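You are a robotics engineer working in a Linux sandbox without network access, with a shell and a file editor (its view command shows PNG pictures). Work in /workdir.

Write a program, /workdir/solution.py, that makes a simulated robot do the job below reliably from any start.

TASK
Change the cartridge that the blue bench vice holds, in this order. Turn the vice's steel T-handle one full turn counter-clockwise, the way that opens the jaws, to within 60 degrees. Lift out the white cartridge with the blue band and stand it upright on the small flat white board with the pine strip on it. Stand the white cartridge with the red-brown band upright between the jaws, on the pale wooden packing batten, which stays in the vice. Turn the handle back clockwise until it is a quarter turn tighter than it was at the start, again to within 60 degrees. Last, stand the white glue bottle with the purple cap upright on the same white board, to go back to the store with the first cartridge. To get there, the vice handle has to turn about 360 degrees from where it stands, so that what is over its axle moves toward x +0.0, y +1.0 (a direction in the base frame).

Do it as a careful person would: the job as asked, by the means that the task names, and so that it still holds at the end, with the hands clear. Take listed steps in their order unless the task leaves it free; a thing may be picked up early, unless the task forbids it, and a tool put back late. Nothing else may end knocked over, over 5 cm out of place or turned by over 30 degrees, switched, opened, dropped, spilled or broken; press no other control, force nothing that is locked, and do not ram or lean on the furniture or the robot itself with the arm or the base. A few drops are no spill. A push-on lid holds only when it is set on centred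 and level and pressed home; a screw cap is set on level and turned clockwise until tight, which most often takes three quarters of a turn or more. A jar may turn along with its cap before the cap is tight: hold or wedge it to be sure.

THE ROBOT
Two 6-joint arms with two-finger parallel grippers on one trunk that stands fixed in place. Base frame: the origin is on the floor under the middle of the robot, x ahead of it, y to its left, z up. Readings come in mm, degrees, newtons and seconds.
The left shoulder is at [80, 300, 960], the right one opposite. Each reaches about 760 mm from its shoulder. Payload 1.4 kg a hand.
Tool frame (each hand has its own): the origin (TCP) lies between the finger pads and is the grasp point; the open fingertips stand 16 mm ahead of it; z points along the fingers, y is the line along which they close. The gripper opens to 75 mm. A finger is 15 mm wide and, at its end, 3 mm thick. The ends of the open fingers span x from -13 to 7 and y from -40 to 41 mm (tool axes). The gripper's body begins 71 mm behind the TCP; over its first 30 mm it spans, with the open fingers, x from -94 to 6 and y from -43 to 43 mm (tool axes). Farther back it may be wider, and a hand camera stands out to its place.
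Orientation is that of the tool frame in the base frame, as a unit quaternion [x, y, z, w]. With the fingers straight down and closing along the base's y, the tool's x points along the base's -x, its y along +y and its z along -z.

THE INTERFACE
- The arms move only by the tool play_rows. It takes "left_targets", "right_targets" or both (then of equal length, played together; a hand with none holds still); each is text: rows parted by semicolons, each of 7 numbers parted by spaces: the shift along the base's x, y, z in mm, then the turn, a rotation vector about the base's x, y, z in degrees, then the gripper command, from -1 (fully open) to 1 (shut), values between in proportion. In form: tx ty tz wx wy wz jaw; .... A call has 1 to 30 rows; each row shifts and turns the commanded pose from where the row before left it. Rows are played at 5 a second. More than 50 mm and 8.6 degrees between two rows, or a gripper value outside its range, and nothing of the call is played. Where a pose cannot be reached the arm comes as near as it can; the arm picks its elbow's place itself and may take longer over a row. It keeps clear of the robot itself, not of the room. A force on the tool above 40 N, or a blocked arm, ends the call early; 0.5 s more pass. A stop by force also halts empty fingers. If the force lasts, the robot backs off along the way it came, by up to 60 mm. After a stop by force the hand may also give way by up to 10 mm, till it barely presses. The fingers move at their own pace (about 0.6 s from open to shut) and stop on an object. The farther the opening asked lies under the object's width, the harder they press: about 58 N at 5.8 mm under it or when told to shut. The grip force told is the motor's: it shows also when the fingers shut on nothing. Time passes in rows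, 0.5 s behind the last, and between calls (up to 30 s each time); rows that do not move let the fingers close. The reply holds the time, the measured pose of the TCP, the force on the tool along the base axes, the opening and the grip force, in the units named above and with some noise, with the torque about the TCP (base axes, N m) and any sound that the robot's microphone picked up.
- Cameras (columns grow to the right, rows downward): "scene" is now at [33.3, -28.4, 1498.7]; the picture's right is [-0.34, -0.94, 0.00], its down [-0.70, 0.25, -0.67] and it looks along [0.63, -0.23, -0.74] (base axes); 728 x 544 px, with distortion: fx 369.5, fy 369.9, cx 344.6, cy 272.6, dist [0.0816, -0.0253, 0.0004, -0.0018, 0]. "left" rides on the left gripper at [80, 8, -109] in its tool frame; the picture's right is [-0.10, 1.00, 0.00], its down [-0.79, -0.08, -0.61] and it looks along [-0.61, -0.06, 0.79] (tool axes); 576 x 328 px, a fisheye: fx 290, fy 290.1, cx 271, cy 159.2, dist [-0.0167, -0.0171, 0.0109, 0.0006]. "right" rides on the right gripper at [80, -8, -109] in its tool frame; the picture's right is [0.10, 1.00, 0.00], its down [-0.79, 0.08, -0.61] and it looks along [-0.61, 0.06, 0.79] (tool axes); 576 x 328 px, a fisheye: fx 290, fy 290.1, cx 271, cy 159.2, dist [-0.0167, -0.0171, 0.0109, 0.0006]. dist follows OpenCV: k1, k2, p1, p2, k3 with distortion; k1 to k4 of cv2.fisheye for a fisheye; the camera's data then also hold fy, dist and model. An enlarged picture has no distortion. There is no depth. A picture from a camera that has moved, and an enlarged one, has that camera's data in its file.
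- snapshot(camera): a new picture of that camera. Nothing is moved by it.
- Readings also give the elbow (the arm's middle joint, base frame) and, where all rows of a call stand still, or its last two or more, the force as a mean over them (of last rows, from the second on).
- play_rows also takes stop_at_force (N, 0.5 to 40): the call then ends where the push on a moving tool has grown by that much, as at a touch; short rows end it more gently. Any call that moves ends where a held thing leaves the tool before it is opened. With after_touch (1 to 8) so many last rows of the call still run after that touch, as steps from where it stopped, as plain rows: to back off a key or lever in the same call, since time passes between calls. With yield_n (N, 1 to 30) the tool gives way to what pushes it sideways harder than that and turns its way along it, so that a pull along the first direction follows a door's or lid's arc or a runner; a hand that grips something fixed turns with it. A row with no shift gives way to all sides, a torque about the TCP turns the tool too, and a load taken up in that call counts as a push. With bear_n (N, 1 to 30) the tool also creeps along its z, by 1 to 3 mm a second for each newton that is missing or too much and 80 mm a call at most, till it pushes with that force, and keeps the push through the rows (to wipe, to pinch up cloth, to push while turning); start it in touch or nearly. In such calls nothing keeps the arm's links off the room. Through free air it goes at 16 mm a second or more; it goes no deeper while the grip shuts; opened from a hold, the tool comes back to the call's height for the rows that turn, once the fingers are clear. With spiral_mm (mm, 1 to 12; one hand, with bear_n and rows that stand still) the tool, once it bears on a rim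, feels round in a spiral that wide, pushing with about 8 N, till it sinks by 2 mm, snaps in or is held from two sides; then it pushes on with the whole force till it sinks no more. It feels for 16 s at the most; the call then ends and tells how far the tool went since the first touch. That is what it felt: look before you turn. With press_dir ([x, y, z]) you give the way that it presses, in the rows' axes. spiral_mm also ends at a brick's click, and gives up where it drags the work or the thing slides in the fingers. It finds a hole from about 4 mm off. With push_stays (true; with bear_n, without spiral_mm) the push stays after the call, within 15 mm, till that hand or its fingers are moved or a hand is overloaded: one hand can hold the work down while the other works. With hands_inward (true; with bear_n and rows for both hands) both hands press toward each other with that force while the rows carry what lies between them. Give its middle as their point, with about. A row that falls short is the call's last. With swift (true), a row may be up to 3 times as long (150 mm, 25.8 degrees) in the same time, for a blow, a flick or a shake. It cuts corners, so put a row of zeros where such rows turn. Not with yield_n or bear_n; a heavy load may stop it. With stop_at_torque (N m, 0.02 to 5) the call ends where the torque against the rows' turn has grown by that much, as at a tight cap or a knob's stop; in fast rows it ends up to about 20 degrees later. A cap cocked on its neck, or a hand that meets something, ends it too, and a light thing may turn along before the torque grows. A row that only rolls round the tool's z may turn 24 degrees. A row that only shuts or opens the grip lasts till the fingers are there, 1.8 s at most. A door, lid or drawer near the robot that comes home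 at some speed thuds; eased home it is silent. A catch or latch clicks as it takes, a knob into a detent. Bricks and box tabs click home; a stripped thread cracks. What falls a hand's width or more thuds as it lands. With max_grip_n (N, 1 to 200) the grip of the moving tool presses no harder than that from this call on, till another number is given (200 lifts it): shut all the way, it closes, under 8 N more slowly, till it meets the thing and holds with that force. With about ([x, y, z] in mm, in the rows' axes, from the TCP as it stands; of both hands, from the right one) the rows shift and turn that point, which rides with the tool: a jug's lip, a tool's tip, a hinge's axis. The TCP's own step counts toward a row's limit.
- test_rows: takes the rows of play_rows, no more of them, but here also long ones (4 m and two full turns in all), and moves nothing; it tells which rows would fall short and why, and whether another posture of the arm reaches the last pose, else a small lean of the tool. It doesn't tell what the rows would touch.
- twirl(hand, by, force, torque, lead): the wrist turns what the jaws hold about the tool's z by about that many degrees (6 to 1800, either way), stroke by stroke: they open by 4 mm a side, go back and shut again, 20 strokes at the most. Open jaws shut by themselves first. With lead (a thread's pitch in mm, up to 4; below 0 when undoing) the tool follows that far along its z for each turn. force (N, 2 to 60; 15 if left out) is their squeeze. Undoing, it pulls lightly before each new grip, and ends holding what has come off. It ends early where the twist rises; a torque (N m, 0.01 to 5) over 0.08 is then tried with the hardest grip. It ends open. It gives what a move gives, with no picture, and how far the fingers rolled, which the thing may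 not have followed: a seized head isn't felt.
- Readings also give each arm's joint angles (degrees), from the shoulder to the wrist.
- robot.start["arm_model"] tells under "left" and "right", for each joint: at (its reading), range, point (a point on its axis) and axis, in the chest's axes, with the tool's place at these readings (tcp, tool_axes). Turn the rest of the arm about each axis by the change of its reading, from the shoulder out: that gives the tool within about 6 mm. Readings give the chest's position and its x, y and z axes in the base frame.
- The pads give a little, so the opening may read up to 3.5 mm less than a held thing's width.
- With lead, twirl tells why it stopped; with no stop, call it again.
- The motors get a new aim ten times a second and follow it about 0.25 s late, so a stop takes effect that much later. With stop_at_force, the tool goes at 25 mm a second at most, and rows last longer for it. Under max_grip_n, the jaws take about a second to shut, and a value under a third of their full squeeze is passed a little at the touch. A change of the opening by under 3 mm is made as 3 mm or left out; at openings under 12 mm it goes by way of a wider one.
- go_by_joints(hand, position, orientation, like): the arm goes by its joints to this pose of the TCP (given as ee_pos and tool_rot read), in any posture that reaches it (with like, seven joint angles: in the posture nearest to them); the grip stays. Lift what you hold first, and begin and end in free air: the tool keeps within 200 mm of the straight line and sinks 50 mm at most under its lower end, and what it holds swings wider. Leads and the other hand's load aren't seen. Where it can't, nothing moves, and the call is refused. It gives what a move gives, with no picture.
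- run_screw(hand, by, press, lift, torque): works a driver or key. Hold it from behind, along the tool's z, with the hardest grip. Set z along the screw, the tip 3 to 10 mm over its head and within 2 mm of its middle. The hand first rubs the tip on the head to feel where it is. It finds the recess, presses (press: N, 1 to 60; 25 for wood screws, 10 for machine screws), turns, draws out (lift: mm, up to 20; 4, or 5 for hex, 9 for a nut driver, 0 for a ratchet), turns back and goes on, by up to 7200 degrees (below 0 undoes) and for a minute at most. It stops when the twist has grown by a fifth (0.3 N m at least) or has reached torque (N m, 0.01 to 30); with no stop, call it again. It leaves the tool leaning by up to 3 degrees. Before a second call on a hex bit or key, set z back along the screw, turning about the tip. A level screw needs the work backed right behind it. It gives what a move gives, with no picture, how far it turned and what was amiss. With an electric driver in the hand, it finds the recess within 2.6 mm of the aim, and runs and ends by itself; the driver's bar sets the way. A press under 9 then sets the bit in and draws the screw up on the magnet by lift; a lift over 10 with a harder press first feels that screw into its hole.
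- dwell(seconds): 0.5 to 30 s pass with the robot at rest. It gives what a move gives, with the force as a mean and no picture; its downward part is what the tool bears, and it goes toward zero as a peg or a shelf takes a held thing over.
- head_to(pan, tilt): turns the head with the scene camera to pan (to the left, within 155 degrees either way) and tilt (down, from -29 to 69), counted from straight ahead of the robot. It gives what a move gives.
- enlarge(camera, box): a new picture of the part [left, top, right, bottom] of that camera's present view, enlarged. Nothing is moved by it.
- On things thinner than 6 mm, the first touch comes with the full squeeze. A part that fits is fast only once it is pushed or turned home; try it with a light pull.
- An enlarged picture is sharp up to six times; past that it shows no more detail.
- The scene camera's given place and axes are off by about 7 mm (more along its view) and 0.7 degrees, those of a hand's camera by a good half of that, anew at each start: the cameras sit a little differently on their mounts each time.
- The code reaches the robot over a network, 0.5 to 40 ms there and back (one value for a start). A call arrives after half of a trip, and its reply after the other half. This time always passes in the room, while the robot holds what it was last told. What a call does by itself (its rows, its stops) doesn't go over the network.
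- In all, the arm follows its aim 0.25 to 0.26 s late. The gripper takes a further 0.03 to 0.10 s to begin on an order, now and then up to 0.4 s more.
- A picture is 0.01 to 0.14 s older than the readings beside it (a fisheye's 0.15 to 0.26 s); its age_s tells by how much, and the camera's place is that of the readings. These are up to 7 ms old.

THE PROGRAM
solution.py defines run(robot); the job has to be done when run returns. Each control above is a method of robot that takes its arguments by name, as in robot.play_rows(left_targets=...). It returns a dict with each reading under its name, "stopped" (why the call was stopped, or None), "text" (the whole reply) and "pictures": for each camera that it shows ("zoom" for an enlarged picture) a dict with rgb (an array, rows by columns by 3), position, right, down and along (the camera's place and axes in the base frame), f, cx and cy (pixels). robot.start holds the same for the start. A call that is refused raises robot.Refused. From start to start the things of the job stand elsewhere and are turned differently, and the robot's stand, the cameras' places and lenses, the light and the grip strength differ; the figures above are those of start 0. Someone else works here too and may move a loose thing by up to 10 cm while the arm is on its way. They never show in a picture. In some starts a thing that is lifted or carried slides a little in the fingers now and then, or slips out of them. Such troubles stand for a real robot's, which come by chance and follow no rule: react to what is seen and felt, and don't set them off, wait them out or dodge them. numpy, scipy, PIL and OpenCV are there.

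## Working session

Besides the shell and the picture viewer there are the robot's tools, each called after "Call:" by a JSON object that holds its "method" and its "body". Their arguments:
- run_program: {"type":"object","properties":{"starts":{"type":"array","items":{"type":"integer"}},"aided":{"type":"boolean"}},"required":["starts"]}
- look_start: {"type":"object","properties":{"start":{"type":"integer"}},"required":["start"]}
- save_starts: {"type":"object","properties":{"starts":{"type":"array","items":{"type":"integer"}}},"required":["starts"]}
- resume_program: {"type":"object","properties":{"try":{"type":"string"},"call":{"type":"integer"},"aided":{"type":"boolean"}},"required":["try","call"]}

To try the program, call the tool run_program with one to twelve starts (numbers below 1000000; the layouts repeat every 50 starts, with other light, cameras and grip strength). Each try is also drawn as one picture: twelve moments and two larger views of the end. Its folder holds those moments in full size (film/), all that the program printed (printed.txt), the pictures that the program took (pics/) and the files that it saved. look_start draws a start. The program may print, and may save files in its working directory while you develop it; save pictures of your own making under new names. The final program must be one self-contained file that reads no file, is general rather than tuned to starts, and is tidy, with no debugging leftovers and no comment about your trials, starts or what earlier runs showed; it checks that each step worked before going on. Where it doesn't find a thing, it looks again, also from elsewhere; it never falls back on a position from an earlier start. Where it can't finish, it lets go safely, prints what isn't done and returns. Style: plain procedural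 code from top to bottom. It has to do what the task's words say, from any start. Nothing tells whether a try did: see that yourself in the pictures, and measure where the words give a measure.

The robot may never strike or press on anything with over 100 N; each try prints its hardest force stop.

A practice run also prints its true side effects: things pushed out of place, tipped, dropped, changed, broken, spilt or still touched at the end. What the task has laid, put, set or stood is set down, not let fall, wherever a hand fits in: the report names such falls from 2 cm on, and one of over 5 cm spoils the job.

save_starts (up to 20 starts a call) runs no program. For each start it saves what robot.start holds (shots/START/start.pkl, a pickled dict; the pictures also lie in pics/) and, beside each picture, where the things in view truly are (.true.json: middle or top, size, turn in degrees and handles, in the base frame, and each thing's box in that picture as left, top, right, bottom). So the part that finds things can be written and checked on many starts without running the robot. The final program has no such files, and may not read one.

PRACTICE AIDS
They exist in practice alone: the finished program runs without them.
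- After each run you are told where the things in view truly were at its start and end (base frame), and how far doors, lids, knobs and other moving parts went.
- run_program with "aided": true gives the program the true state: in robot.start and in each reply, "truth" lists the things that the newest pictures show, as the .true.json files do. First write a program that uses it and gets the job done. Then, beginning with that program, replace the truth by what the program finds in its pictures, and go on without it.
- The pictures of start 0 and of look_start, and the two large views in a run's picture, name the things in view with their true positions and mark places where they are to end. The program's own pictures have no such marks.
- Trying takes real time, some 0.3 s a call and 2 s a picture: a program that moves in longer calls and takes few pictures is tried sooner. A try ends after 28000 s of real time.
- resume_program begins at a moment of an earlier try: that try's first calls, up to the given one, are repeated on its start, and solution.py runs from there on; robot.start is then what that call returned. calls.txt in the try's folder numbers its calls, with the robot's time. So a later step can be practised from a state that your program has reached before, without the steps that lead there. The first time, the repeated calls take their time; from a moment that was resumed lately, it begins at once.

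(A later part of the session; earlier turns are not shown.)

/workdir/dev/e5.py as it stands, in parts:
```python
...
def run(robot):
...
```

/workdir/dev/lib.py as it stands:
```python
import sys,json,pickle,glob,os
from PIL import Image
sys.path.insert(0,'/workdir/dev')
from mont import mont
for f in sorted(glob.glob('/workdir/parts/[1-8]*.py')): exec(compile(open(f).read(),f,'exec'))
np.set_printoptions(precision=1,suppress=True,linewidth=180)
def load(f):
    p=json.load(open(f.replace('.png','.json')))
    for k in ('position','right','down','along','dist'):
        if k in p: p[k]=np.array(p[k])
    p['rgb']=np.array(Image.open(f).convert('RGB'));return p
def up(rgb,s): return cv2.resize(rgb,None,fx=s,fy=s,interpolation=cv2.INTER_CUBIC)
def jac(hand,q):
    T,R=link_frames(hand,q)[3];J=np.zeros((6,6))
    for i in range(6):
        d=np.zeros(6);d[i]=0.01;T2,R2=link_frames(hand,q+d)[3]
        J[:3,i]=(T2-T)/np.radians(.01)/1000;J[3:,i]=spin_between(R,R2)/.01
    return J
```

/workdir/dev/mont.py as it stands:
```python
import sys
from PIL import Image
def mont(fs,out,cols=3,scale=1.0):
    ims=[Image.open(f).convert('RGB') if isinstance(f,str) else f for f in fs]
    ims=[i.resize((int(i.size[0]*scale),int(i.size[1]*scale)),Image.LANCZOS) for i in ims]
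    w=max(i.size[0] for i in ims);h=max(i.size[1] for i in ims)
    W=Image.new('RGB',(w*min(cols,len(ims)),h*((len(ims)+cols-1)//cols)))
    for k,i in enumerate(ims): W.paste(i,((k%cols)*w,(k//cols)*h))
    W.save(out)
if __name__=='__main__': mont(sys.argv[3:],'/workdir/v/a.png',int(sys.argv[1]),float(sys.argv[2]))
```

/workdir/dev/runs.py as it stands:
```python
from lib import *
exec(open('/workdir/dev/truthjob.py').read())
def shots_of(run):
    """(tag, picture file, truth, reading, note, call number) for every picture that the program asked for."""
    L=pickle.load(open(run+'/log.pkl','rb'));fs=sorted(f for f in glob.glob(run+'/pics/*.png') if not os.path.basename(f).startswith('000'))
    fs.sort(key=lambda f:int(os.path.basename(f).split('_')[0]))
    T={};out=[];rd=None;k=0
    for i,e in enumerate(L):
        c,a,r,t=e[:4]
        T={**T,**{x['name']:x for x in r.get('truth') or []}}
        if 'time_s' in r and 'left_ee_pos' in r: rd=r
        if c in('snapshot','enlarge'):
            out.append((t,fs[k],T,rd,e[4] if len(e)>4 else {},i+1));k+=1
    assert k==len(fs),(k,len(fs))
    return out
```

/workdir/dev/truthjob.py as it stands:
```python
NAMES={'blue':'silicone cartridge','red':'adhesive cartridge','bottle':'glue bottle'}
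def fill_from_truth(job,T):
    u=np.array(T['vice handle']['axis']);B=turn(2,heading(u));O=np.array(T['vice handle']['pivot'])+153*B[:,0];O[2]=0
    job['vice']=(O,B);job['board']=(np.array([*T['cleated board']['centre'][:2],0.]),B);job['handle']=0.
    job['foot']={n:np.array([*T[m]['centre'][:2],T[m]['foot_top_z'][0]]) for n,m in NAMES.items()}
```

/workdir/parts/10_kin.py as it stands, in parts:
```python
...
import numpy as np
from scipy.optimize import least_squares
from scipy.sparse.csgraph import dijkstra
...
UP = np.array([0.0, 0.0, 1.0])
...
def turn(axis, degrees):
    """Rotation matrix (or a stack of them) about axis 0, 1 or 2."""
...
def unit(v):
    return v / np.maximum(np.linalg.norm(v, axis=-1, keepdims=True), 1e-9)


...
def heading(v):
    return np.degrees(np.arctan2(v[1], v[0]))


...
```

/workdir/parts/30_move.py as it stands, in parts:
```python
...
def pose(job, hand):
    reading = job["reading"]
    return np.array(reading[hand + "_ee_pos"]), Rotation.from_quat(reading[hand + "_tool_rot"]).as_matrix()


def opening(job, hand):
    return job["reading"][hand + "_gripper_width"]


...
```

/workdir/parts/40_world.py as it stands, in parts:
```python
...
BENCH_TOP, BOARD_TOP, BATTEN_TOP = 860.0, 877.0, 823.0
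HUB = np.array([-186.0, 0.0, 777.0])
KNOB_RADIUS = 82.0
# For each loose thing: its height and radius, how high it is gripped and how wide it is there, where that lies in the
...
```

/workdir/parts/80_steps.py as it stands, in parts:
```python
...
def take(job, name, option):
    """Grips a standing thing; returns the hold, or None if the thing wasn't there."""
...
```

View /workdir/v/a.png

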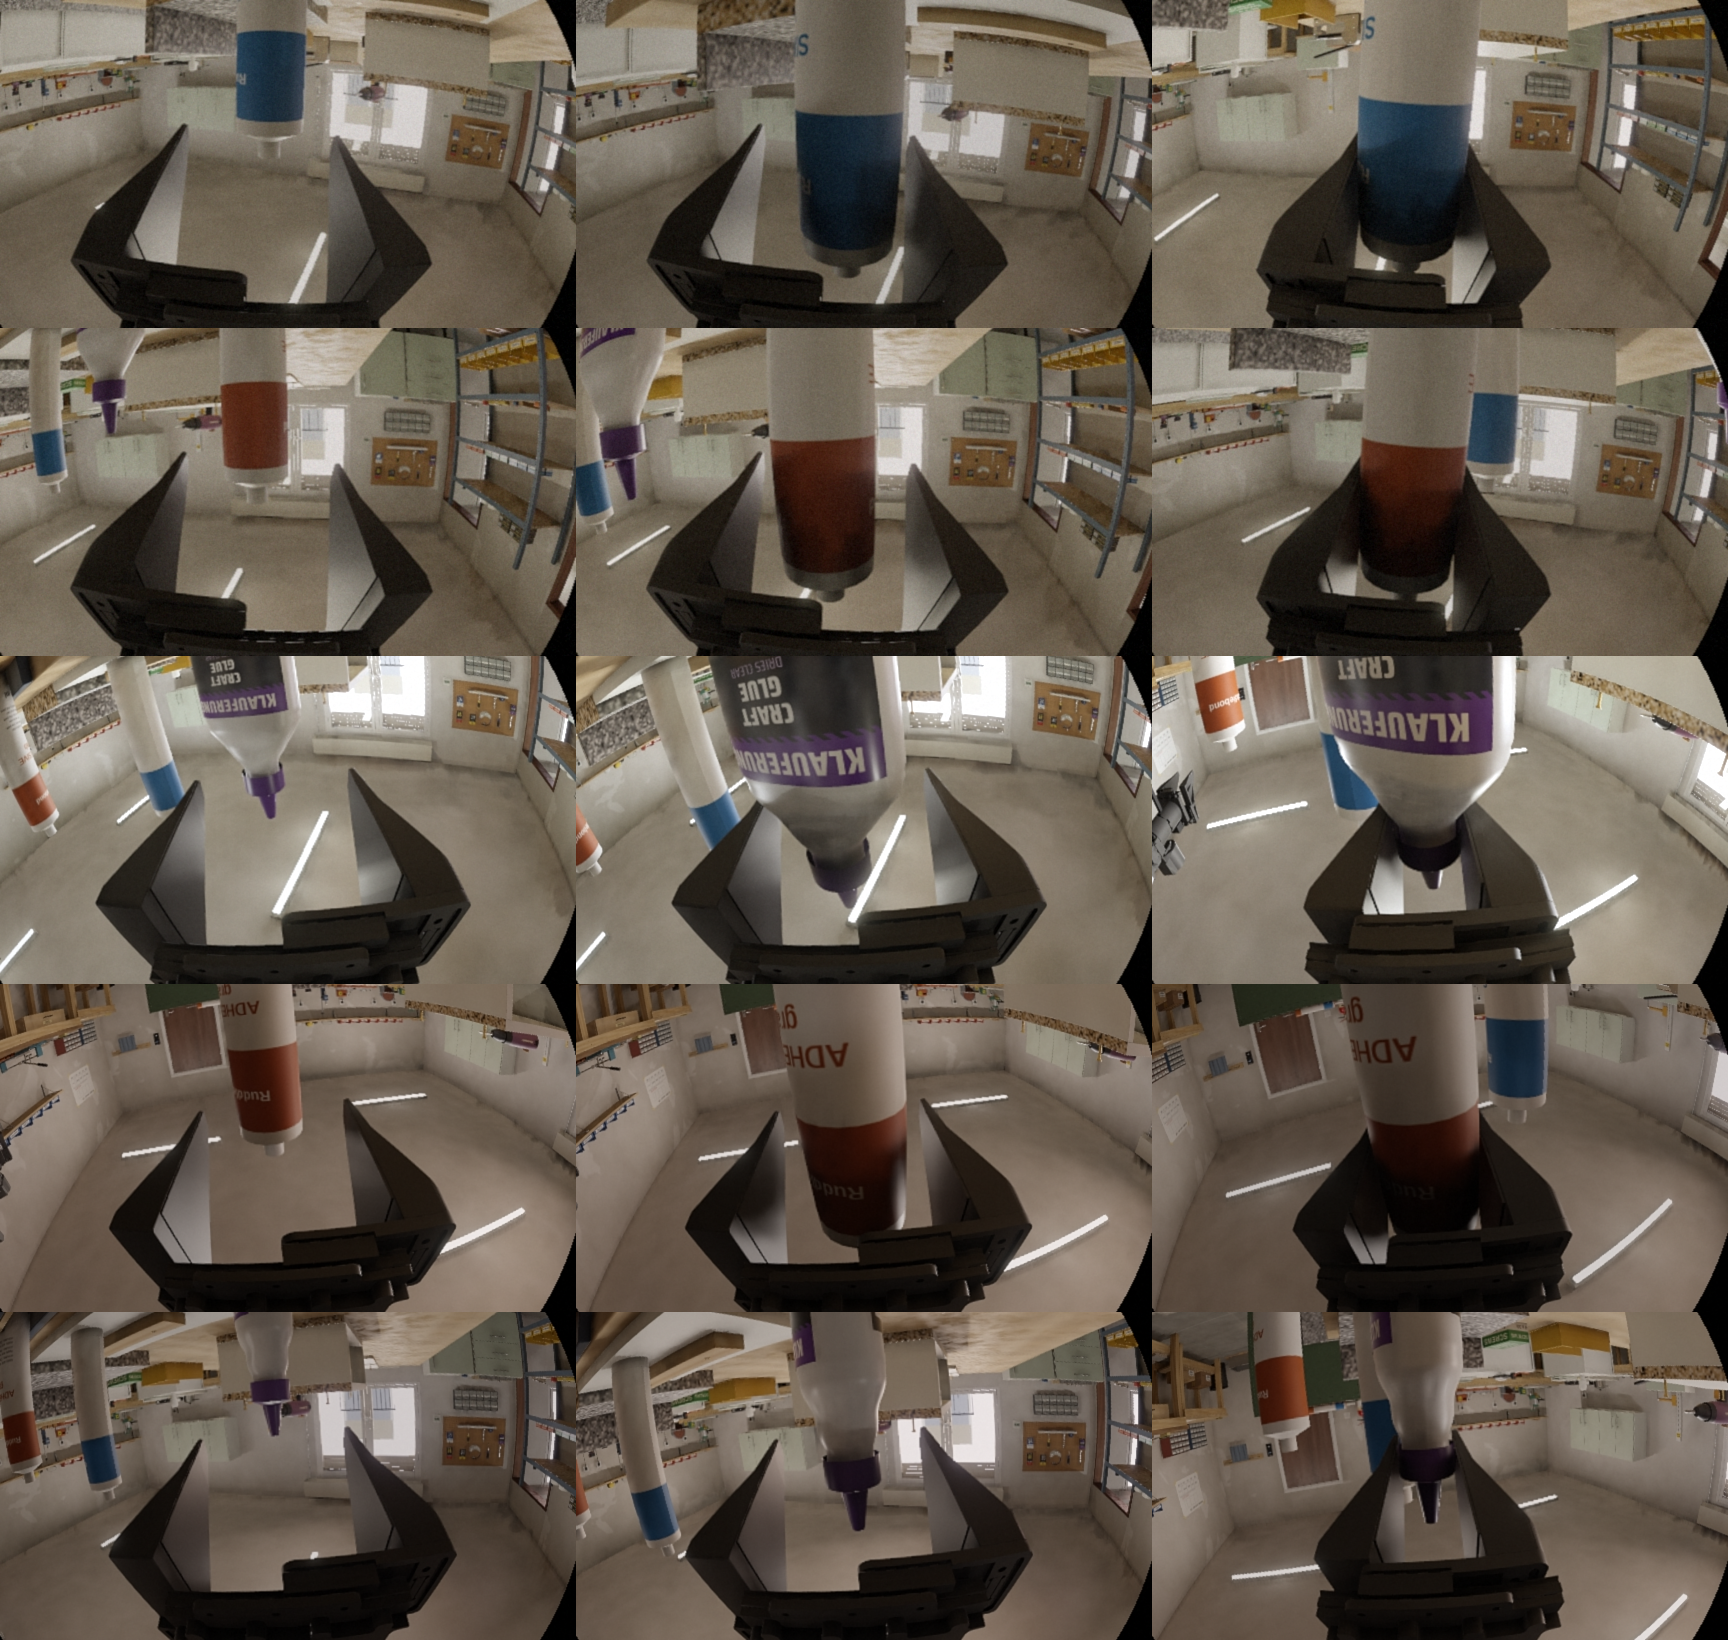

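View /workdir/v/b.png

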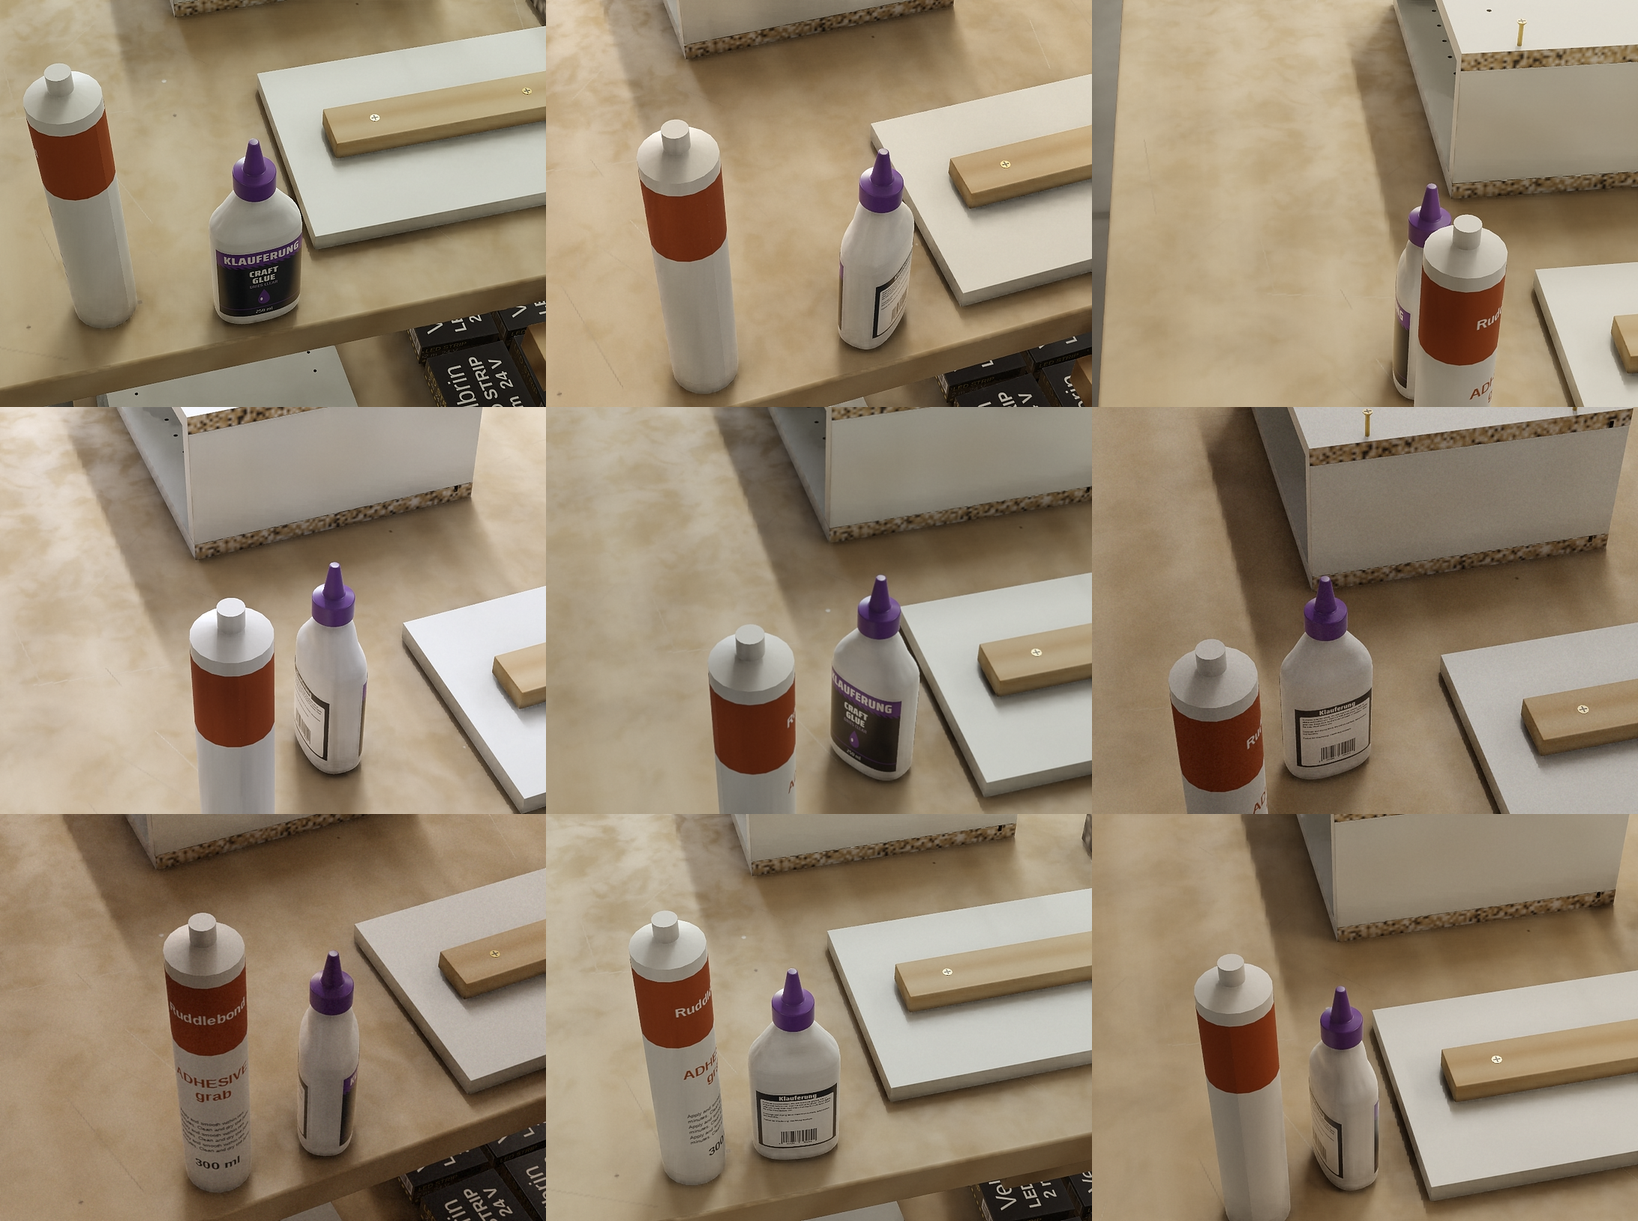

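```bash
cd /workdir && cat > parts/60_fit.py <<'E'

# ---------------------------------------------------------------- fitting outlines to pictures
# A model is a list of convex solids, each (corners, colour). Its outline is moved till it lies on edges of the
# picture that have the expected change of colour.

WHITE, STEEL, BLACK, PINE, GREY = (200, 200, 200), (130, 128, 125), (30, 30, 32), (190, 150, 95), (130, 125, 118)
VICE_BLUE, BAND_BLUE, BAND_RED, PURPLE = (60, 74, 100), (30, 105, 165), (160, 62, 32), (95, 50, 140)


def project(picture, points):
    x, y, z = np.moveaxis((points - picture["position"]) @ picture["axes"], -1, 0)
    k = picture["dist"]
    if picture.get("model") == "fisheye":
        off_axis = np.maximum(np.hypot(x, y), 1e-6)
        angle = np.arctan2(off_axis, z)
        scale = angle * np.polyval([k[3], k[2], k[1], k[0], 1], angle ** 2) / off_axis
        a, b = x * scale, y * scale
    else:
        a, b = x / np.maximum(z, 1.0), y / np.maximum(z, 1.0)
        r2 = np.minimum(a * a + b * b, 2.5)
        scale = np.polyval([k[4], k[1], k[0], 1], r2) + 2 * k[2] * b + 2 * k[3] * a
        a, b = a * scale + k[3] * r2, b * scale + k[2] * r2
    return np.stack([picture["f"] * a + picture["cx"], picture.get("fy", picture["f"]) * b + picture["cy"]], -1)


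def on_level(picture, pixel, height):
    """The point at a height that the scene camera shows at a pixel."""
    lens = np.array([[picture["f"], 0, picture["cx"]], [0, picture.get("fy", picture["f"]), picture["cy"]], [0, 0, 1.0]])
    ray = picture["axes"] @ np.append(cv2.undistortPoints(np.array([[pixel]], float), lens, picture["dist"]), 1)
    return picture["position"] + ray * (height - picture["position"][2]) / min(ray[2], -0.01)


def tones(rgb):
    """Brightness, blue against red and green against both, on scales that a colour cast only shifts."""
    r, g, b = np.moveaxis(np.log(np.asarray(rgb, np.float32) + 14), -1, 0)
    return np.stack([0.2 * (r + g + b), b - r, 1.5 * g - 0.75 * (r + b)], -1)


def slab(low, high):
    return np.array(np.meshgrid(*zip(low, high))).reshape(3, -1).T.astype(float)


def lathe(*profile):
    """Corners of a round solid about the z axis from pairs of height and radius."""
    around = turn(2, np.arange(0.0, 360.0, 22.5))[:, :, 0]
    return np.vstack([radius * around + height * UP for height, radius in profile])


def placed(model, origin, rot=np.eye(3)):
    return [(origin + corners @ rot.T, colour) for corners, colour in model]


def first_hit(eye, points, solids):
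    """Number of the solid that the ray from the eye through each point meets first, or -1."""
    depths = [np.full(len(points), 1e5)]
    for corners, _ in solids:
        planes = ConvexHull(corners).equations
        slope = (points - eye) @ planes[:, :3].T + 1e-9
        depth = -(planes[:, :3] @ eye + planes[:, 3]) / slope
        enters, leaves = np.where(slope < 0, depth, 0).max(1), np.where(slope > 0, depth, np.inf).min(1)
        depths.append(np.where(enters < leaves, enters, np.inf))
    return np.argmin(depths, 0) - 1


def outline(picture, model, scenery, count):
    """Points on the model's visible outline, as weights of its corners, with their normals in the picture and
    the change of tones to be expected there (zero where any change will do)."""
    eye, corners = picture["position"], np.vstack([solid[0] for solid in model])
    pieces, first = [], 0
    for number, (own, _) in enumerate(model):
        look = unit(own.mean(0) - eye)
        across = unit(np.cross(look, [0.3, 0.5, 0.8]))
        flat = (own - eye) @ np.array([across, np.cross(look, across)]).T / np.maximum((own - eye) @ look, 5)[:, None]
        rim = first + cv2.convexHull(np.float32(1000 * flat), returnPoints=False).ravel()
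        pieces += [(a, b, number) for a, b in zip(rim, np.roll(rim, -1))]
        first += len(own)
    a, b, owner = np.array(pieces).T
    ends = np.cumsum(np.linalg.norm(np.cross(unit(corners[a] - eye), unit(corners[b] - eye)), axis=1))
    at = np.interp((np.arange(6 * count) + 0.5) / (6 * count) * ends[-1], np.append(0, ends), np.arange(len(ends) + 1))
    a, b, owner, share = a[at.astype(int)], b[at.astype(int)], owner[at.astype(int)], (at % 1)[:, None]
    points = (1 - share) * corners[a] + share * corners[b]
    outward = unit(np.cross(corners[b] - corners[a], points - eye))
    pixels, solids = project(picture, points), model + scenery
    inside, outside = first_hit(eye, points - 0.7 * outward, solids), first_hit(eye, points + 1.5 * outward, solids)
    colours = [colour for _, colour in solids] + [GREY]
    known, shades = np.array([colour is not None for colour in colours]), tones([colour or GREY for colour in colours])
    expected = shades[inside] - shades[outside]
    seen = (inside == owner) & known[outside] & (np.abs(expected).sum(1) > 0)
    seen &= np.all((pixels > 3) & (pixels < np.array(picture["rgb"].shape[1::-1]) - 4), 1)
    keep = np.flatnonzero(seen)[::max(seen.sum() // count, 1)]
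    weights = (1 - share[keep]) * np.eye(len(corners))[a[keep]] + share[keep] * np.eye(len(corners))[b[keep]]
    normals = unit(project(picture, points + outward) - pixels)
    expected = unit(expected) * (np.linalg.norm(expected, axis=1, keepdims=True) > 0.2)
    return weights, normals[keep], expected[keep]


def edge_match(slopes, pixels, normals, expected):
    """How well the picture's slopes at the pixels fit the outline, from about -1 to 1."""
    along_x, along_y = (cv2.remap(slope, np.float32(pixels), None, cv2.INTER_LINEAR) for slope in slopes)
    nx, ny = np.float32(normals.T[..., None])
    across, along = along_x * nx + along_y * ny, along_y * nx - along_x * ny
    strength = np.sqrt(np.einsum("...k,...k", across, across))
    signed = np.maximum(-np.einsum("...k,...k", across, np.float32(expected)), 0.25 * strength)
    match = np.where(expected.any(1), signed, strength) - 0.7 * np.sqrt(np.einsum("...k,...k", along, along))
    return match / (np.abs(match) + 0.035)


def fit(picture, build, start, spread, scenery=(), blurs=(5.0, 2.5, 1.2), trials=900):
    """The parameters near start for which the model build(parameters) matches best, and how well (0 to 1).

    The scenery is solids that stay where they are; those without a colour only hide what lies behind them."""
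    rng = np.random.default_rng(3)
    start, spread = np.array(start, float), np.array(spread, float)
    herd, best, quality = rng.normal(size=(2 * trials, len(start))), np.zeros(len(start)), 0.0
    for blur in blurs:
        soft = cv2.GaussianBlur(tones(picture["rgb"]), (0, 0), blur)
        slopes = [cv2.Sobel(soft, cv2.CV_32F, *order, scale=blur / 8) for order in ((1, 0), (0, 1))]
        weights, normals, expected = outline(picture, build(start + best * spread), list(scenery), int(300 / blur ** 0.5))
        if len(weights) < 20:
            return start, 0.0
        points = [weights @ np.vstack([solid[0] for solid in build(start + (best + step) * spread)])
                  for step in np.vstack([0 * best, 0.01 * np.eye(len(best))])]
        motion, centre = (np.array(points[1:]) - points[0]).reshape(len(best), -1) / 0.01, best
        for _ in range(5):
            moved = np.float32(points[0] + ((herd - centre) @ motion).reshape(len(herd), -1, 3))
            match = edge_match(slopes, project(picture, moved), normals, expected).mean(1)
            order = np.argsort(0.003 * np.sum(herd ** 2, 1) - match)
            elite, quality = herd[order[:trials // 20]], match[order[0]]
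            best, (one, two, three) = elite[0], elite[rng.integers(len(elite), size=(3, trials))]
            herd = np.vstack([elite, one + rng.uniform(0.1, 0.7, (trials, 1)) * (two - three)
                              + rng.normal(size=one.shape) * 0.15 * (elite.std(0) + 0.01 * blur)])
    return start + best * spread, float(quality)
E
sed -i 's/^from scipy.optimize import least_squares$/from scipy.spatial import ConvexHull/' parts/10_kin.py
cat > parts/62_models.py <<'E'

# ---------------------------------------------------------------- what the things look like

def handle_model(angle):
    along_screw, along_bar = turn(1, 90.0), turn(0, -angle)
    knob = lathe((76, 7), (79, 10.5), (84, 10.5), (88, 4))
    parts = [(lathe((-15, 15), (15, 15)) @ along_screw.T, STEEL)]
    for side in (1, -1):
        parts += [((corners * [1, 1, side]) @ along_bar.T, STEEL) for corners in (lathe((14, 6), (77, 6)), knob)]
    return placed(parts, HUB)


def vice_model(angle):
    along_screw = turn(1, 90.0)
    fixed = [(slab((24, -90, 790), (38, 90, 860)), VICE_BLUE), (slab((-116, -85, 755), (-98, 85, 807)), VICE_BLUE),
             (slab((-22, -130, 793), (23, 130, 823)), PINE)]
    moving = [(slab((-54, -90, 765), (-32, 90, 860)), VICE_BLUE), (slab((-32, -90, 793), (-23, 90, 860)), PINE),
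              (lathe((-171, 8), (-54, 8)) @ along_screw.T + HUB[2] * UP, BLACK)]
    moving += [(lathe((-100, 7), (-54, 7)) @ along_screw.T + [0, 62 * side, HUB[2]], STEEL) for side in (1, -1)]
    return fixed + placed(moving + handle_model(angle), np.array([-SCREW_LEAD * angle / 360, 0, 0]))


def board_model():
    return [(slab((-100, -150, BENCH_TOP), (100, 150, BOARD_TOP)), WHITE),
            (slab((-22, -110, BOARD_TOP), (22, 110, BOARD_TOP + 18)), PINE)]


def thing_model(name):
    """A loose thing with its foot at the origin; the bottle's long side lies along x."""
    if name == "bottle":
        def section(height, half_length, half_width):
            ring = lathe((0, 1))
            return np.sign(ring) * np.abs(ring) ** 0.6 * [half_length, half_width, 0] + height * UP
        body = np.vstack([section(0, 30, 18), section(5, 33, 21), section(95, 33, 21), section(108, 28, 18), lathe((126, 12))])
        return [(body, WHITE), (lathe((131, 14), (147, 14)), PURPLE), (lathe((147, 7), (175, 3)), PURPLE)]
    return [(lathe((0, 23), (147, 23)), WHITE), (lathe((147, 23), (205, 23)), BAND_BLUE if name == "blue" else BAND_RED),
            (lathe((205, 23), (214, 23), (222, 8)), WHITE), (lathe((222, 7), (235, 7)), WHITE)]


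def finger_model(width):
    """The fingers' faces toward the hand's camera, in the tool frame."""
    finger = np.array([(4, 0, 16), (4, 3, 16), (-10, 0, 16), (-10, 3, 16), (10, 0, -50), (10, 24, -50), (-30, 0, -50), (-30, 24, -50.0)])
    return [((finger + [0, width / 2, 0]) * [1, side, 1], BLACK) for side in (1, -1)]
E
sed -i 's/^KNOB_RADIUS = 82.0$/KNOB_RADIUS, SCREW_LEAD = 82.0, 4.0/' parts/40_world.py
python3 - <<'E'
import re
s=open('/workdir/dev/lib.py').read()
s=s.replace("    p['rgb']=","    p['axes']=np.array([p['right'],p['down'],p['along']]).T\n    if p.get('dist') is None or not len(p['dist']): p['dist']=np.zeros(5)\n    p['rgb']=")
s+='''
def overlay(pic,model,scenery=(),s=2,n=500):
    im=up(pic['rgb'],s);w,nr,ex=outline(pic,model,list(scenery),n)
    px=(project(pic,w@np.vstack([m[0] for m in model]))+.5)*s-.5
    for p,e in zip(px,ex): cv2.circle(im,tuple(np.round(p*8).astype(int)),7,(255,255,0) if e.any() else (0,255,255),-1,cv2.LINE_AA,3)
    return im
def text(im,t):
    cv2.putText(im,t,(4,18),0,.55,(0,0,0),3);cv2.putText(im,t,(4,18),0,.55,(255,255,255),1);return Image.fromarray(im)
'''
open('/workdir/dev/lib.py','w').write(s)
E
cat runs/009_start20/pics/009_zoom.json; echo; cat runs/009_start20/pics/024_right.json; echo
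python3 - <<'E'
import pickle
s=pickle.load(open('/workdir/shots/0/start.pkl','rb'))
print(s.keys())
for k,p in s['pictures'].items(): print(k,{a:(type(b).__name__) for a,b in p.items()})
E
cat > dev/v1.py <<'E'
from runs import *
import time
ims=[]
for r in ['runs/009_start11','runs/009_start13','runs/009_start6','runs/009_start23']:
    S=shots_of(r);job={};fill_from_truth(job,S[1][2]);O,B=job['vice']
    pic=load(S[1][1]);t=time.time()
    build=lambda p:placed(vice_model(p[3])+placed(thing_model('blue'),np.array([1,20,823.])),np.array([p[0],p[1],0]),turn(2,p[2]))
    p0=[O[0],O[1],heading(B[:,0]),0]
    p,q=fit(pic,build,p0,[12,12,3,3],blurs=(8,4,2,1.2))
    print(r,p-p0,q,time.time()-t)
    ims.append(text(overlay(pic,build(p),s=1.2,n=700),r))
mont(ims,'v/a.png',2)
E
python3 dev/v1.py
```

```text
{"position": [-9.7, -73.5, 1495.5], "right": [-0.8967, -0.4425, 0.0], "down": [-0.3401, 0.6892, -0.6398], "along": [0.2831, -0.5738, -0.7685], "f": 1472.9, "cx": 366.0, "cy": 273.9, "age_s": 0.033}
{"position": [167.4, -422.1, 1024.9], "right": [0.9956, 0.0941, -0.0023], "down": [0.0754, -0.7824, 0.6181], "along": [0.0563, -0.6155, -0.7861], "f": 290.0, "cx": 271.0, "cy": 159.2, "fy": 290.1, "dist": [-0.0167, -0.0171, 0.0109, 0.0006], "model": "fisheye", "age_s": 0.171}
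dict_keys(['stopped', 'text', 'time_s', 'left_ee_pos', 'left_tool_rot', 'left_ft_force', 'left_ft_torque', 'left_gripper_width', 'left_grasp_force', 'left_joint angles', 'left_elbow', 'right_ee_pos', 'right_tool_rot', 'right_ft_force', 'right_ft_torque', 'right_gripper_width', 'right_grasp_force', 'right_joint angles', 'right_elbow', 'chest position', 'chest axes', 'head pan, tilt', 'pictures', 'arm_model'])
scene {'position': 'ndarray', 'right': 'ndarray', 'down': 'ndarray', 'along': 'ndarray', 'f': 'float', 'cx': 'float', 'cy': 'float', 'fy': 'float', 'dist': 'ndarray', 'model': 'str', 'age_s': 'float', 'rgb': 'ndarray'}
right {'position': 'ndarray', 'right': 'ndarray', 'down': 'ndarray', 'along': 'ndarray', 'f': 'float', 'cx': 'float', 'cy': 'float', 'fy': 'float', 'dist': 'ndarray', 'model': 'str', 'age_s': 'float', 'rgb': 'ndarray'}
left {'position': 'ndarray', 'right': 'ndarray', 'down': 'ndarray', 'along': 'ndarray', 'f': 'float', 'cx': 'float', 'cy': 'float', 'fy': 'float', 'dist': 'ndarray', 'model': 'str', 'age_s': 'float', 'rgb': 'ndarray'}
runs/009_start11 [ 9.3 -5.7  0.2  0.3] 0.48884472250938416 3.038740634918213
runs/009_start13 [-2.1  5.  -0.4  0.1] 0.312662810087204 2.832913875579834
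runs/009_start6 [5.  0.5 0.4 1.3] 0.3995099365711212 3.016948938369751
runs/009_start23 [ 15.3 -16.4  -0.4   3.5] 0.3750254511833191 2.483621597290039
```

View /workdir/v/a.png

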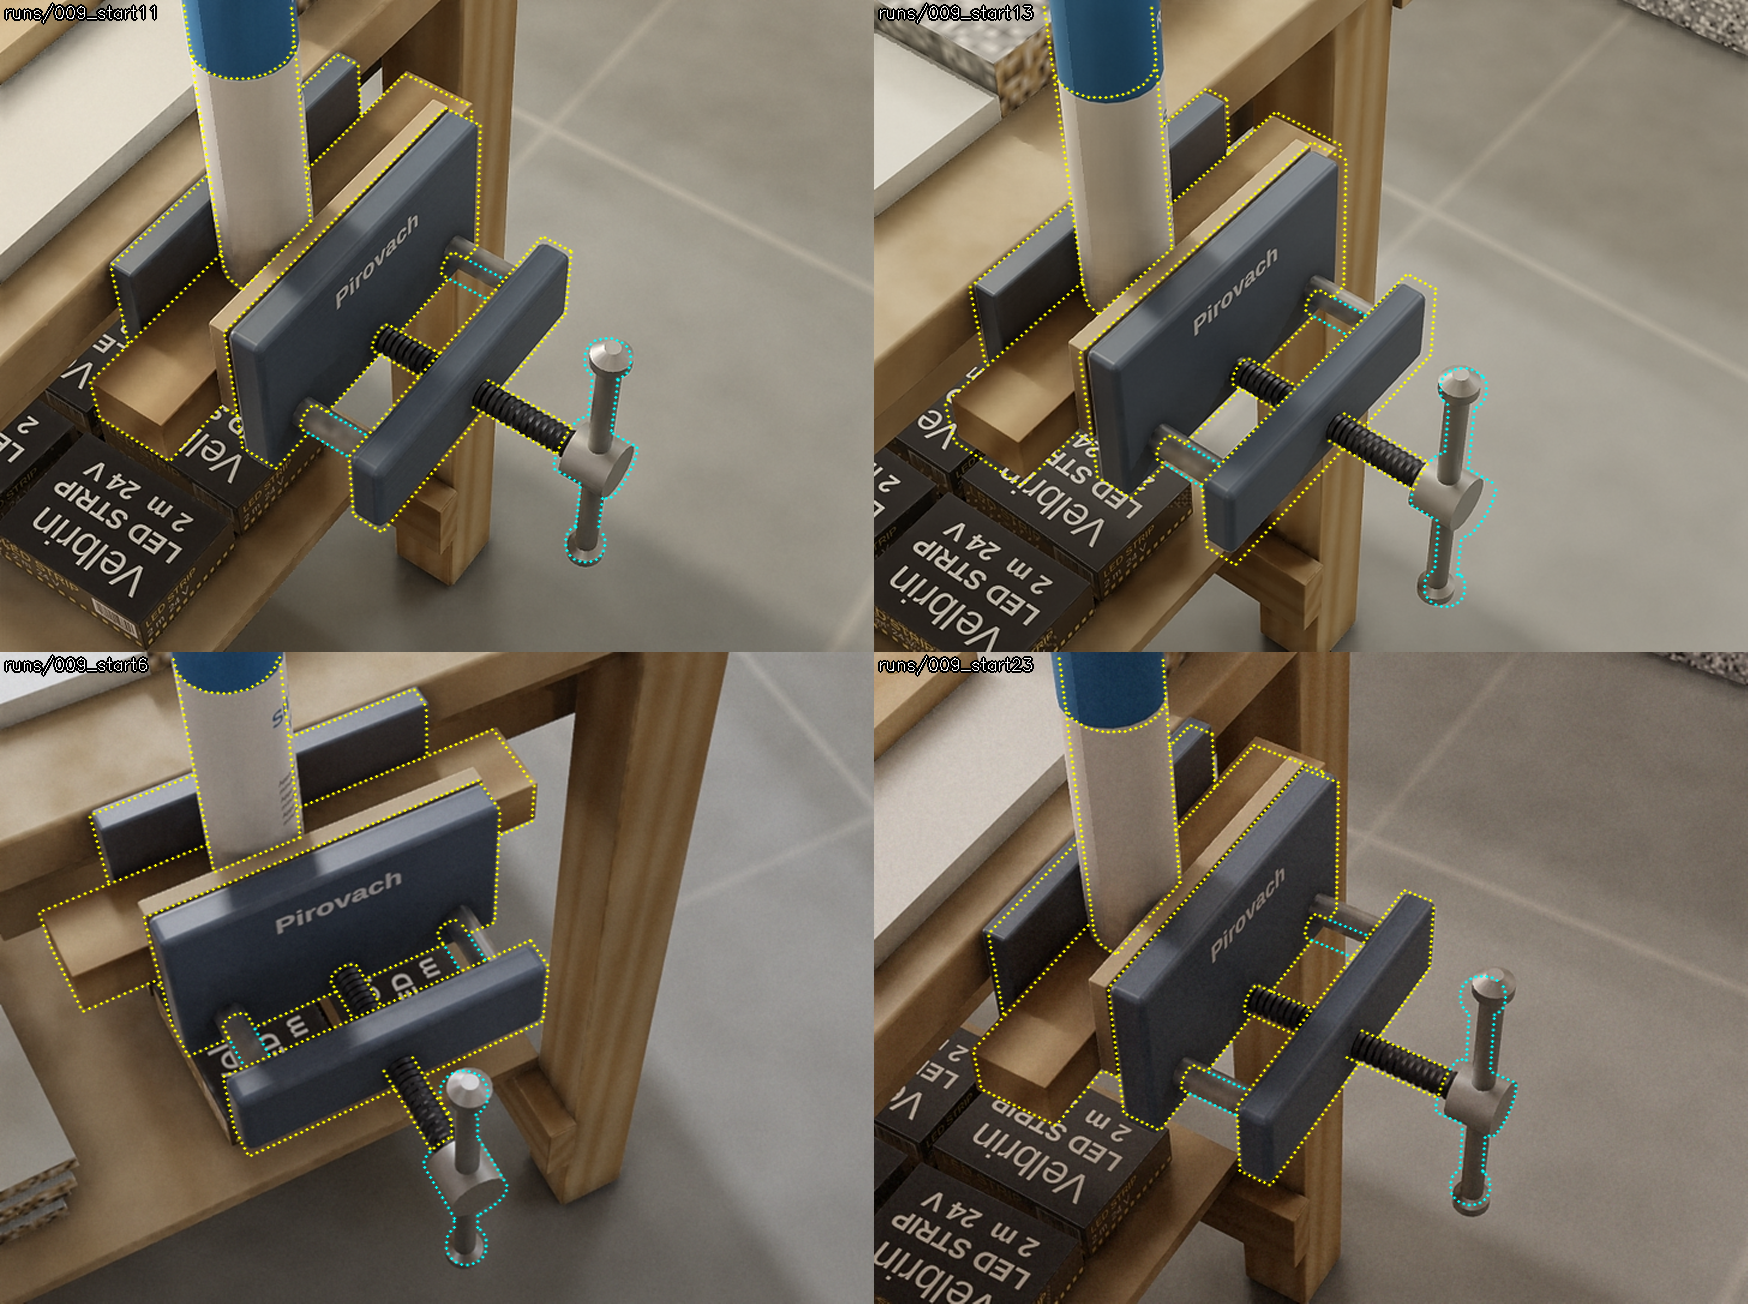

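```bash
cd /workdir && python3 - <<'E'
s=open('parts/60_fit.py').read()
a=s.index('def project(');b=s.index('def on_level')
s=s[:a]+'''def project(picture, points):
    offsets = (points - picture["position"]).astype(np.float32)
    x, y, z = (np.float32(picture["axes"].T) @ offsets.reshape(-1, 3).T).reshape(3, *offsets.shape[:-1])
    k = picture["dist"].tolist()
    if picture.get("model") == "fisheye":
        off_axis = np.sqrt(x * x + y * y + 1e-9)
        angle = np.arctan2(off_axis, z)
        t2 = angle * angle
        scale = angle * (1 + t2 * (k[0] + t2 * (k[1] + t2 * (k[2] + t2 * k[3])))) / off_axis
        a, b = x * scale, y * scale
    else:
        a, b = x / np.maximum(z, 1), y / np.maximum(z, 1)
        r2 = np.minimum(a * a + b * b, 2.5)
        scale = 1 + r2 * (k[0] + r2 * (k[1] + r2 * k[4])) + 2 * k[2] * b + 2 * k[3] * a
        a, b = a * scale + k[3] * r2, b * scale + k[2] * r2
    return np.stack([picture["f"] * a + picture["cx"], picture.get("fy", picture["f"]) * b + picture["cy"]], -1)


'''+s[b:]
a=s.index('def edge_match(');b=s.index('def fit(')
s=s[:a]+'''def edge_match(slopes, pixels, normals, expected):
    """How well the picture's slopes at the pixels fit the outline, from about -1 to 1."""
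    nx, ny = np.float32(normals.T)
    signed = strength = texture = 0
    for (slope_x, slope_y), wanted in zip(slopes, np.float32(expected.T)):
        gx, gy = cv2.remap(slope_x, pixels, None, cv2.INTER_LINEAR), cv2.remap(slope_y, pixels, None, cv2.INTER_LINEAR)
        across = gx * nx + gy * ny
        signed, strength, texture = signed - across * wanted, strength + across ** 2, texture + (gy * nx - gx * ny) ** 2
    match = np.maximum(signed, np.sqrt(strength) * np.float32(np.where(expected.any(1), 0.25, 1))) - 0.7 * np.sqrt(texture)
    return match / (np.abs(match) + 0.035)


'''+s[b:]
s=s.replace('''        soft = cv2.GaussianBlur(tones(picture["rgb"]), (0, 0), blur)
        slopes = [cv2.Sobel(soft, cv2.CV_32F, *order, scale=blur / 8) for order in ((1, 0), (0, 1))]
''','''        slopes = tone_slopes(picture, blur)
''').replace('''def slab(''','''def tone_slopes(picture, blur):
    return [[cv2.Sobel(tone, cv2.CV_32F, *order, scale=blur / 8) for order in ((1, 0), (0, 1))]
            for tone in cv2.split(cv2.GaussianBlur(tones(picture["rgb"]), (0, 0), blur))]


def slab(''').replace("moved = np.float32(points[0] + ((herd - centre) @ motion).reshape(len(herd), -1, 3))","moved = points[0] + ((herd - centre) @ motion).reshape(len(herd), -1, 3)")
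open('parts/60_fit.py','w').write(s)
E
cat > dev/v2.py <<'E'
from runs import *
import time,cProfile,pstats
r='runs/009_start11'
S=shots_of(r);job={};fill_from_truth(job,S[1][2]);O,B=job['vice']
pic=load(S[1][1]);t=time.time()
build=lambda p:placed(vice_model(p[3])+placed(thing_model('blue'),np.array([1,20,823.])),np.array([p[0],p[1],0]),turn(2,p[2]))
p0=[O[0],O[1],heading(B[:,0]),0]
cProfile.run('p,q=fit(pic,build,p0,[12,12,3,3],blurs=(8,4,2,1.2))','/tmp/prof')
print(p-p0,q);pstats.Stats('/tmp/prof').sort_stats('tottime').print_stats(8)
print(np.__version__,cv2.__version__,cv2.getNumThreads())
E
python3 dev/v2.py | cut -c1-150
```

```text
[ 9.  -5.5  0.3  0.4] 0.4822785258293152
Mon Dec 28 10:38:04 2026    /tmp/prof

         34364 function calls (34294 primitive calls) in 3.634 seconds

   Ordered by: internal time
   List reduced from 149 to 8 due to restriction <8>

   ncalls  tottime  percall  cumtime  percall filename:lineno(function)
      120    0.748    0.006    0.748    0.006 {remap}
       20    0.542    0.027    1.291    0.065 /workdir/parts/60_fit.py:104(edge_match)
       28    0.528    0.019    0.628    0.022 /workdir/parts/60_fit.py:10(project)
        8    0.496    0.062    0.608    0.076 /workdir/parts/60_fit.py:60(first_hit)
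        1    0.459    0.459    3.630    3.630 /workdir/parts/60_fit.py:116(fit)
     1044    0.132    0.000    0.132    0.000 {method 'reduce' of 'numpy.ufunc' objects}
        4    0.122    0.031    0.122    0.031 {GaussianBlur}
        8    0.121    0.015    0.159    0.020 /workdir/parts/60_fit.py:35(tones)


2.3.5 4.12.0 2
```

```bash
cd /workdir && python3 - <<'E'
s=open('parts/60_fit.py').read()
a=s.index('def first_hit(');b=s.index('def outline')
s=s[:a]+'''def first_hit(eye, points, solids):
    """Number of the solid that the ray from the eye through each point meets first, or -1."""
    rays, depths = unit(points - eye), np.full((len(solids) + 1, len(points)), 1e5)
    for number, (corners, _) in enumerate(solids):
        look = unit(corners.mean(0) - eye)
        near = rays @ look > (unit(corners - eye) @ look).min()
        if near.any():
            planes = ConvexHull(corners).equations
            slope = planes[:, :3] @ rays[near].T + 1e-9
            depth = -(planes[:, :3] @ eye + planes[:, 3])[:, None] / slope
            enters, leaves = np.where(slope < 0, depth, 0).max(0), np.where(slope > 0, depth, np.inf).min(0)
            depths[number + 1, near] = np.where(enters < leaves, enters, 1e5)
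    return depths.argmin(0) - 1


'''+s[b:]
a=s.index('def tone_slopes(');b=s.index('def slab')
s=s[:a]+s[b:]
a=s.index('def edge_match(')
s=s[:a]+'''def edge_match(image, blur, pixels, normals, expected):
    """How well the image of tones fits the outline at pixels (point, place, 2), from about -1 to 1."""
    nx, ny = np.float32(normals.T[..., None])
    signed = strength = texture = 0
    for tone, wanted in zip(cv2.split(cv2.GaussianBlur(image, (0, 0), blur)), np.float32(expected.T[..., None])):
        gx, gy = (cv2.remap(cv2.Sobel(tone, cv2.CV_32F, *order, scale=blur / 8), np.float32(pixels), None, cv2.INTER_LINEAR)
                  for order in ((1, 0), (0, 1)))
        across = gx * nx + gy * ny
        signed, strength, texture = signed - across * wanted, strength + across ** 2, texture + (gy * nx - gx * ny) ** 2
    unsigned = np.sqrt(strength) * np.float32(np.where(expected.any(1), 0.25, 1))[:, None]
    match = np.maximum(signed, unsigned) - 0.7 * np.sqrt(texture)
    return match / (np.abs(match) + 0.035)


def fit(picture, build, start, spread, scenery=(), blurs=(5.0, 2.5, 1.2)):
    """The parameters near start for which the model build(parameters) matches best, and how well (0 to 1).

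    The scenery is solids that stay where they are; those without a colour only hide what lies behind them."""
    rng, image = np.random.default_rng(3), tones(picture["rgb"])
    start, spread = np.array(start, float), np.array(spread, float)
    herd, best, quality = rng.normal(size=(4000, len(start))), np.zeros(len(start)), 0.0
    for blur in blurs:
        weights, normals, expected = outline(picture, build(start + best * spread), list(scenery), int(300 / blur ** 0.5))
        if len(weights) < 20:
            return start, 0.0
        pixels = np.array([project(picture, weights @ np.vstack([solid[0] for solid in build(start + step * spread)]))
                           for step in best + np.vstack([0 * best, 0.05 * np.eye(len(best))])])
        cell, centre = 0.5 * blur, best
        motion = ((pixels[1:] - pixels[0]) / 0.05 / cell).reshape(len(best), -1)
        reach = int(np.clip(np.percentile(np.abs((herd[:300] - centre) @ motion), 98) + 4, 8, 30))
        window = cell * (np.indices((2 * reach + 1,) * 2).reshape(2, -1).T - reach)
        table = edge_match(image, blur, pixels[0][:, None] + window, normals, expected)
        for _ in range(7):
            cells = np.clip(np.float32(herd - centre) @ motion + reach + 0.5, 0, 2 * reach).astype(np.int32)
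            match = table.take(cells[:, ::2] * (2 * reach + 1) + cells[:, 1::2] + len(window) * np.arange(len(table))).mean(1)
            order = np.argsort(0.003 * np.sum(herd ** 2, 1) - match)
            elite, quality = herd[order[:60]], match[order[0]]
            best, (one, two, three) = elite[0], elite[rng.integers(len(elite), size=(3, 1200))]
            herd = np.vstack([elite, one + rng.uniform(0.1, 0.8, (len(one), 1)) * (two - three)
                              + rng.normal(size=one.shape) * 0.2 * (elite.std(0) + 0.03 * blur)])
    return start + best * spread, float(quality)
'''
s=s.replace("(np.arange(6 * count) + 0.5) / (6 * count)","(np.arange(4 * count) + 0.5) / (4 * count)")
s=s.replace("keep = np.flatnonzero(seen)[::max(seen.sum() // count, 1)]","keep = np.flatnonzero(seen)[np.linspace(0, seen.sum() - 1, min(seen.sum(), count)).astype(int)]")
s=s.replace('''    offsets = (points - picture["position"]).astype(np.float32)
    x, y, z = (np.float32(picture["axes"].T) @ offsets.reshape(-1, 3).T).reshape(3, *offsets.shape[:-1])
    k = picture["dist"].tolist()
''','''    (x, y, z), k = np.moveaxis((points - picture["position"]) @ picture["axes"], -1, 0), picture["dist"]
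''')
s=s.replace("motion = ((pixels[1:] - pixels[0]) / 0.05 / cell).reshape(len(best), -1)","motion = np.float32((pixels[1:] - pixels[0]) / 0.05 / cell).reshape(len(best), -1)")
open('parts/60_fit.py','w').write(s)
E
python3 dev/v2.py | cut -c1-150; OPENBLAS_NUM_THREADS=1 python3 dev/v2.py | cut -c1-150 | head -5
```

```text
[ 9.1 -5.5  0.2 -1.4] 0.48037266731262207
Mon Dec 28 10:38:30 2026    /tmp/prof

         40367 function calls (40297 primitive calls) in 0.901 seconds

   Ordered by: internal time
   List reduced from 185 to 8 due to restriction <8>

   ncalls  tottime  percall  cumtime  percall filename:lineno(function)
        1    0.201    0.201    0.900    0.900 /workdir/parts/60_fit.py:114(fit)
        8    0.140    0.018    0.186    0.023 /workdir/parts/60_fit.py:53(first_hit)
        4    0.061    0.015    0.061    0.015 {GaussianBlur}
       24    0.051    0.002    0.051    0.002 {remap}
        5    0.041    0.008    0.071    0.014 /workdir/parts/60_fit.py:33(tones)
     1784    0.040    0.000    0.040    0.000 {method 'reduce' of 'numpy.ufunc' objects}
       28    0.029    0.001    0.029    0.001 {method 'take' of 'numpy.ndarray' objects}
      749    0.025    0.000    0.025    0.000 {built-in method numpy.asarray}


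2.3.5 4.12.0 2
[ 9.1 -5.5  0.2 -1.4] 0.48037266731262207
Mon Dec 28 10:38:32 2026    /tmp/prof

         40367 function calls (40297 primitive calls) in 1.003 seconds
```

```bash
cd /workdir && cat > dev/v3.py <<'E'
from runs import *
ims=[]
for r,tag,k in [('runs/009_start1','blue near',0),('runs/009_start23','bottle near',0),('runs/009_start6','handle look',0),('runs/009_start7','handle look',1)]:
    s=[s for s in shots_of(r) if s[0]==tag][k];hand=s[1].split('_')[-1][:-4]
    pic=load(s[1]);job=dict(reading=s[3]);tcp,rot=pose(job,hand)
    print(hand,(pic['position']-tcp)@rot,(rot.T@pic['axes']*100).ravel(),opening(job,hand))
    ims.append(text(overlay(pic,placed(finger_model(opening(job,hand)),tcp,rot),s=1.6,n=300),r))
mont(ims,'v/a.png',2)
E
python3 dev/v3.py
```

```text
right [  79.4   -8.  -109.1] [  9.8 -78.7 -61.   99.5   7.8   6.1  -0.  -61.3  79. ] 74.7
left [  80.1    7.9 -109.3] [ -9.8 -78.7 -60.9  99.5  -7.7  -6.    0.  -61.2  79.1] 74.9
right [  79.7   -8.1 -109.3] [  9.8 -78.7 -60.9  99.5   7.8   6.    0.1 -61.2  79.1] 49.9
right [  80.7   -7.7 -109.7] [  9.6 -78.7 -60.9  99.5   7.5   5.9  -0.1 -61.2  79.1] 50.2
```

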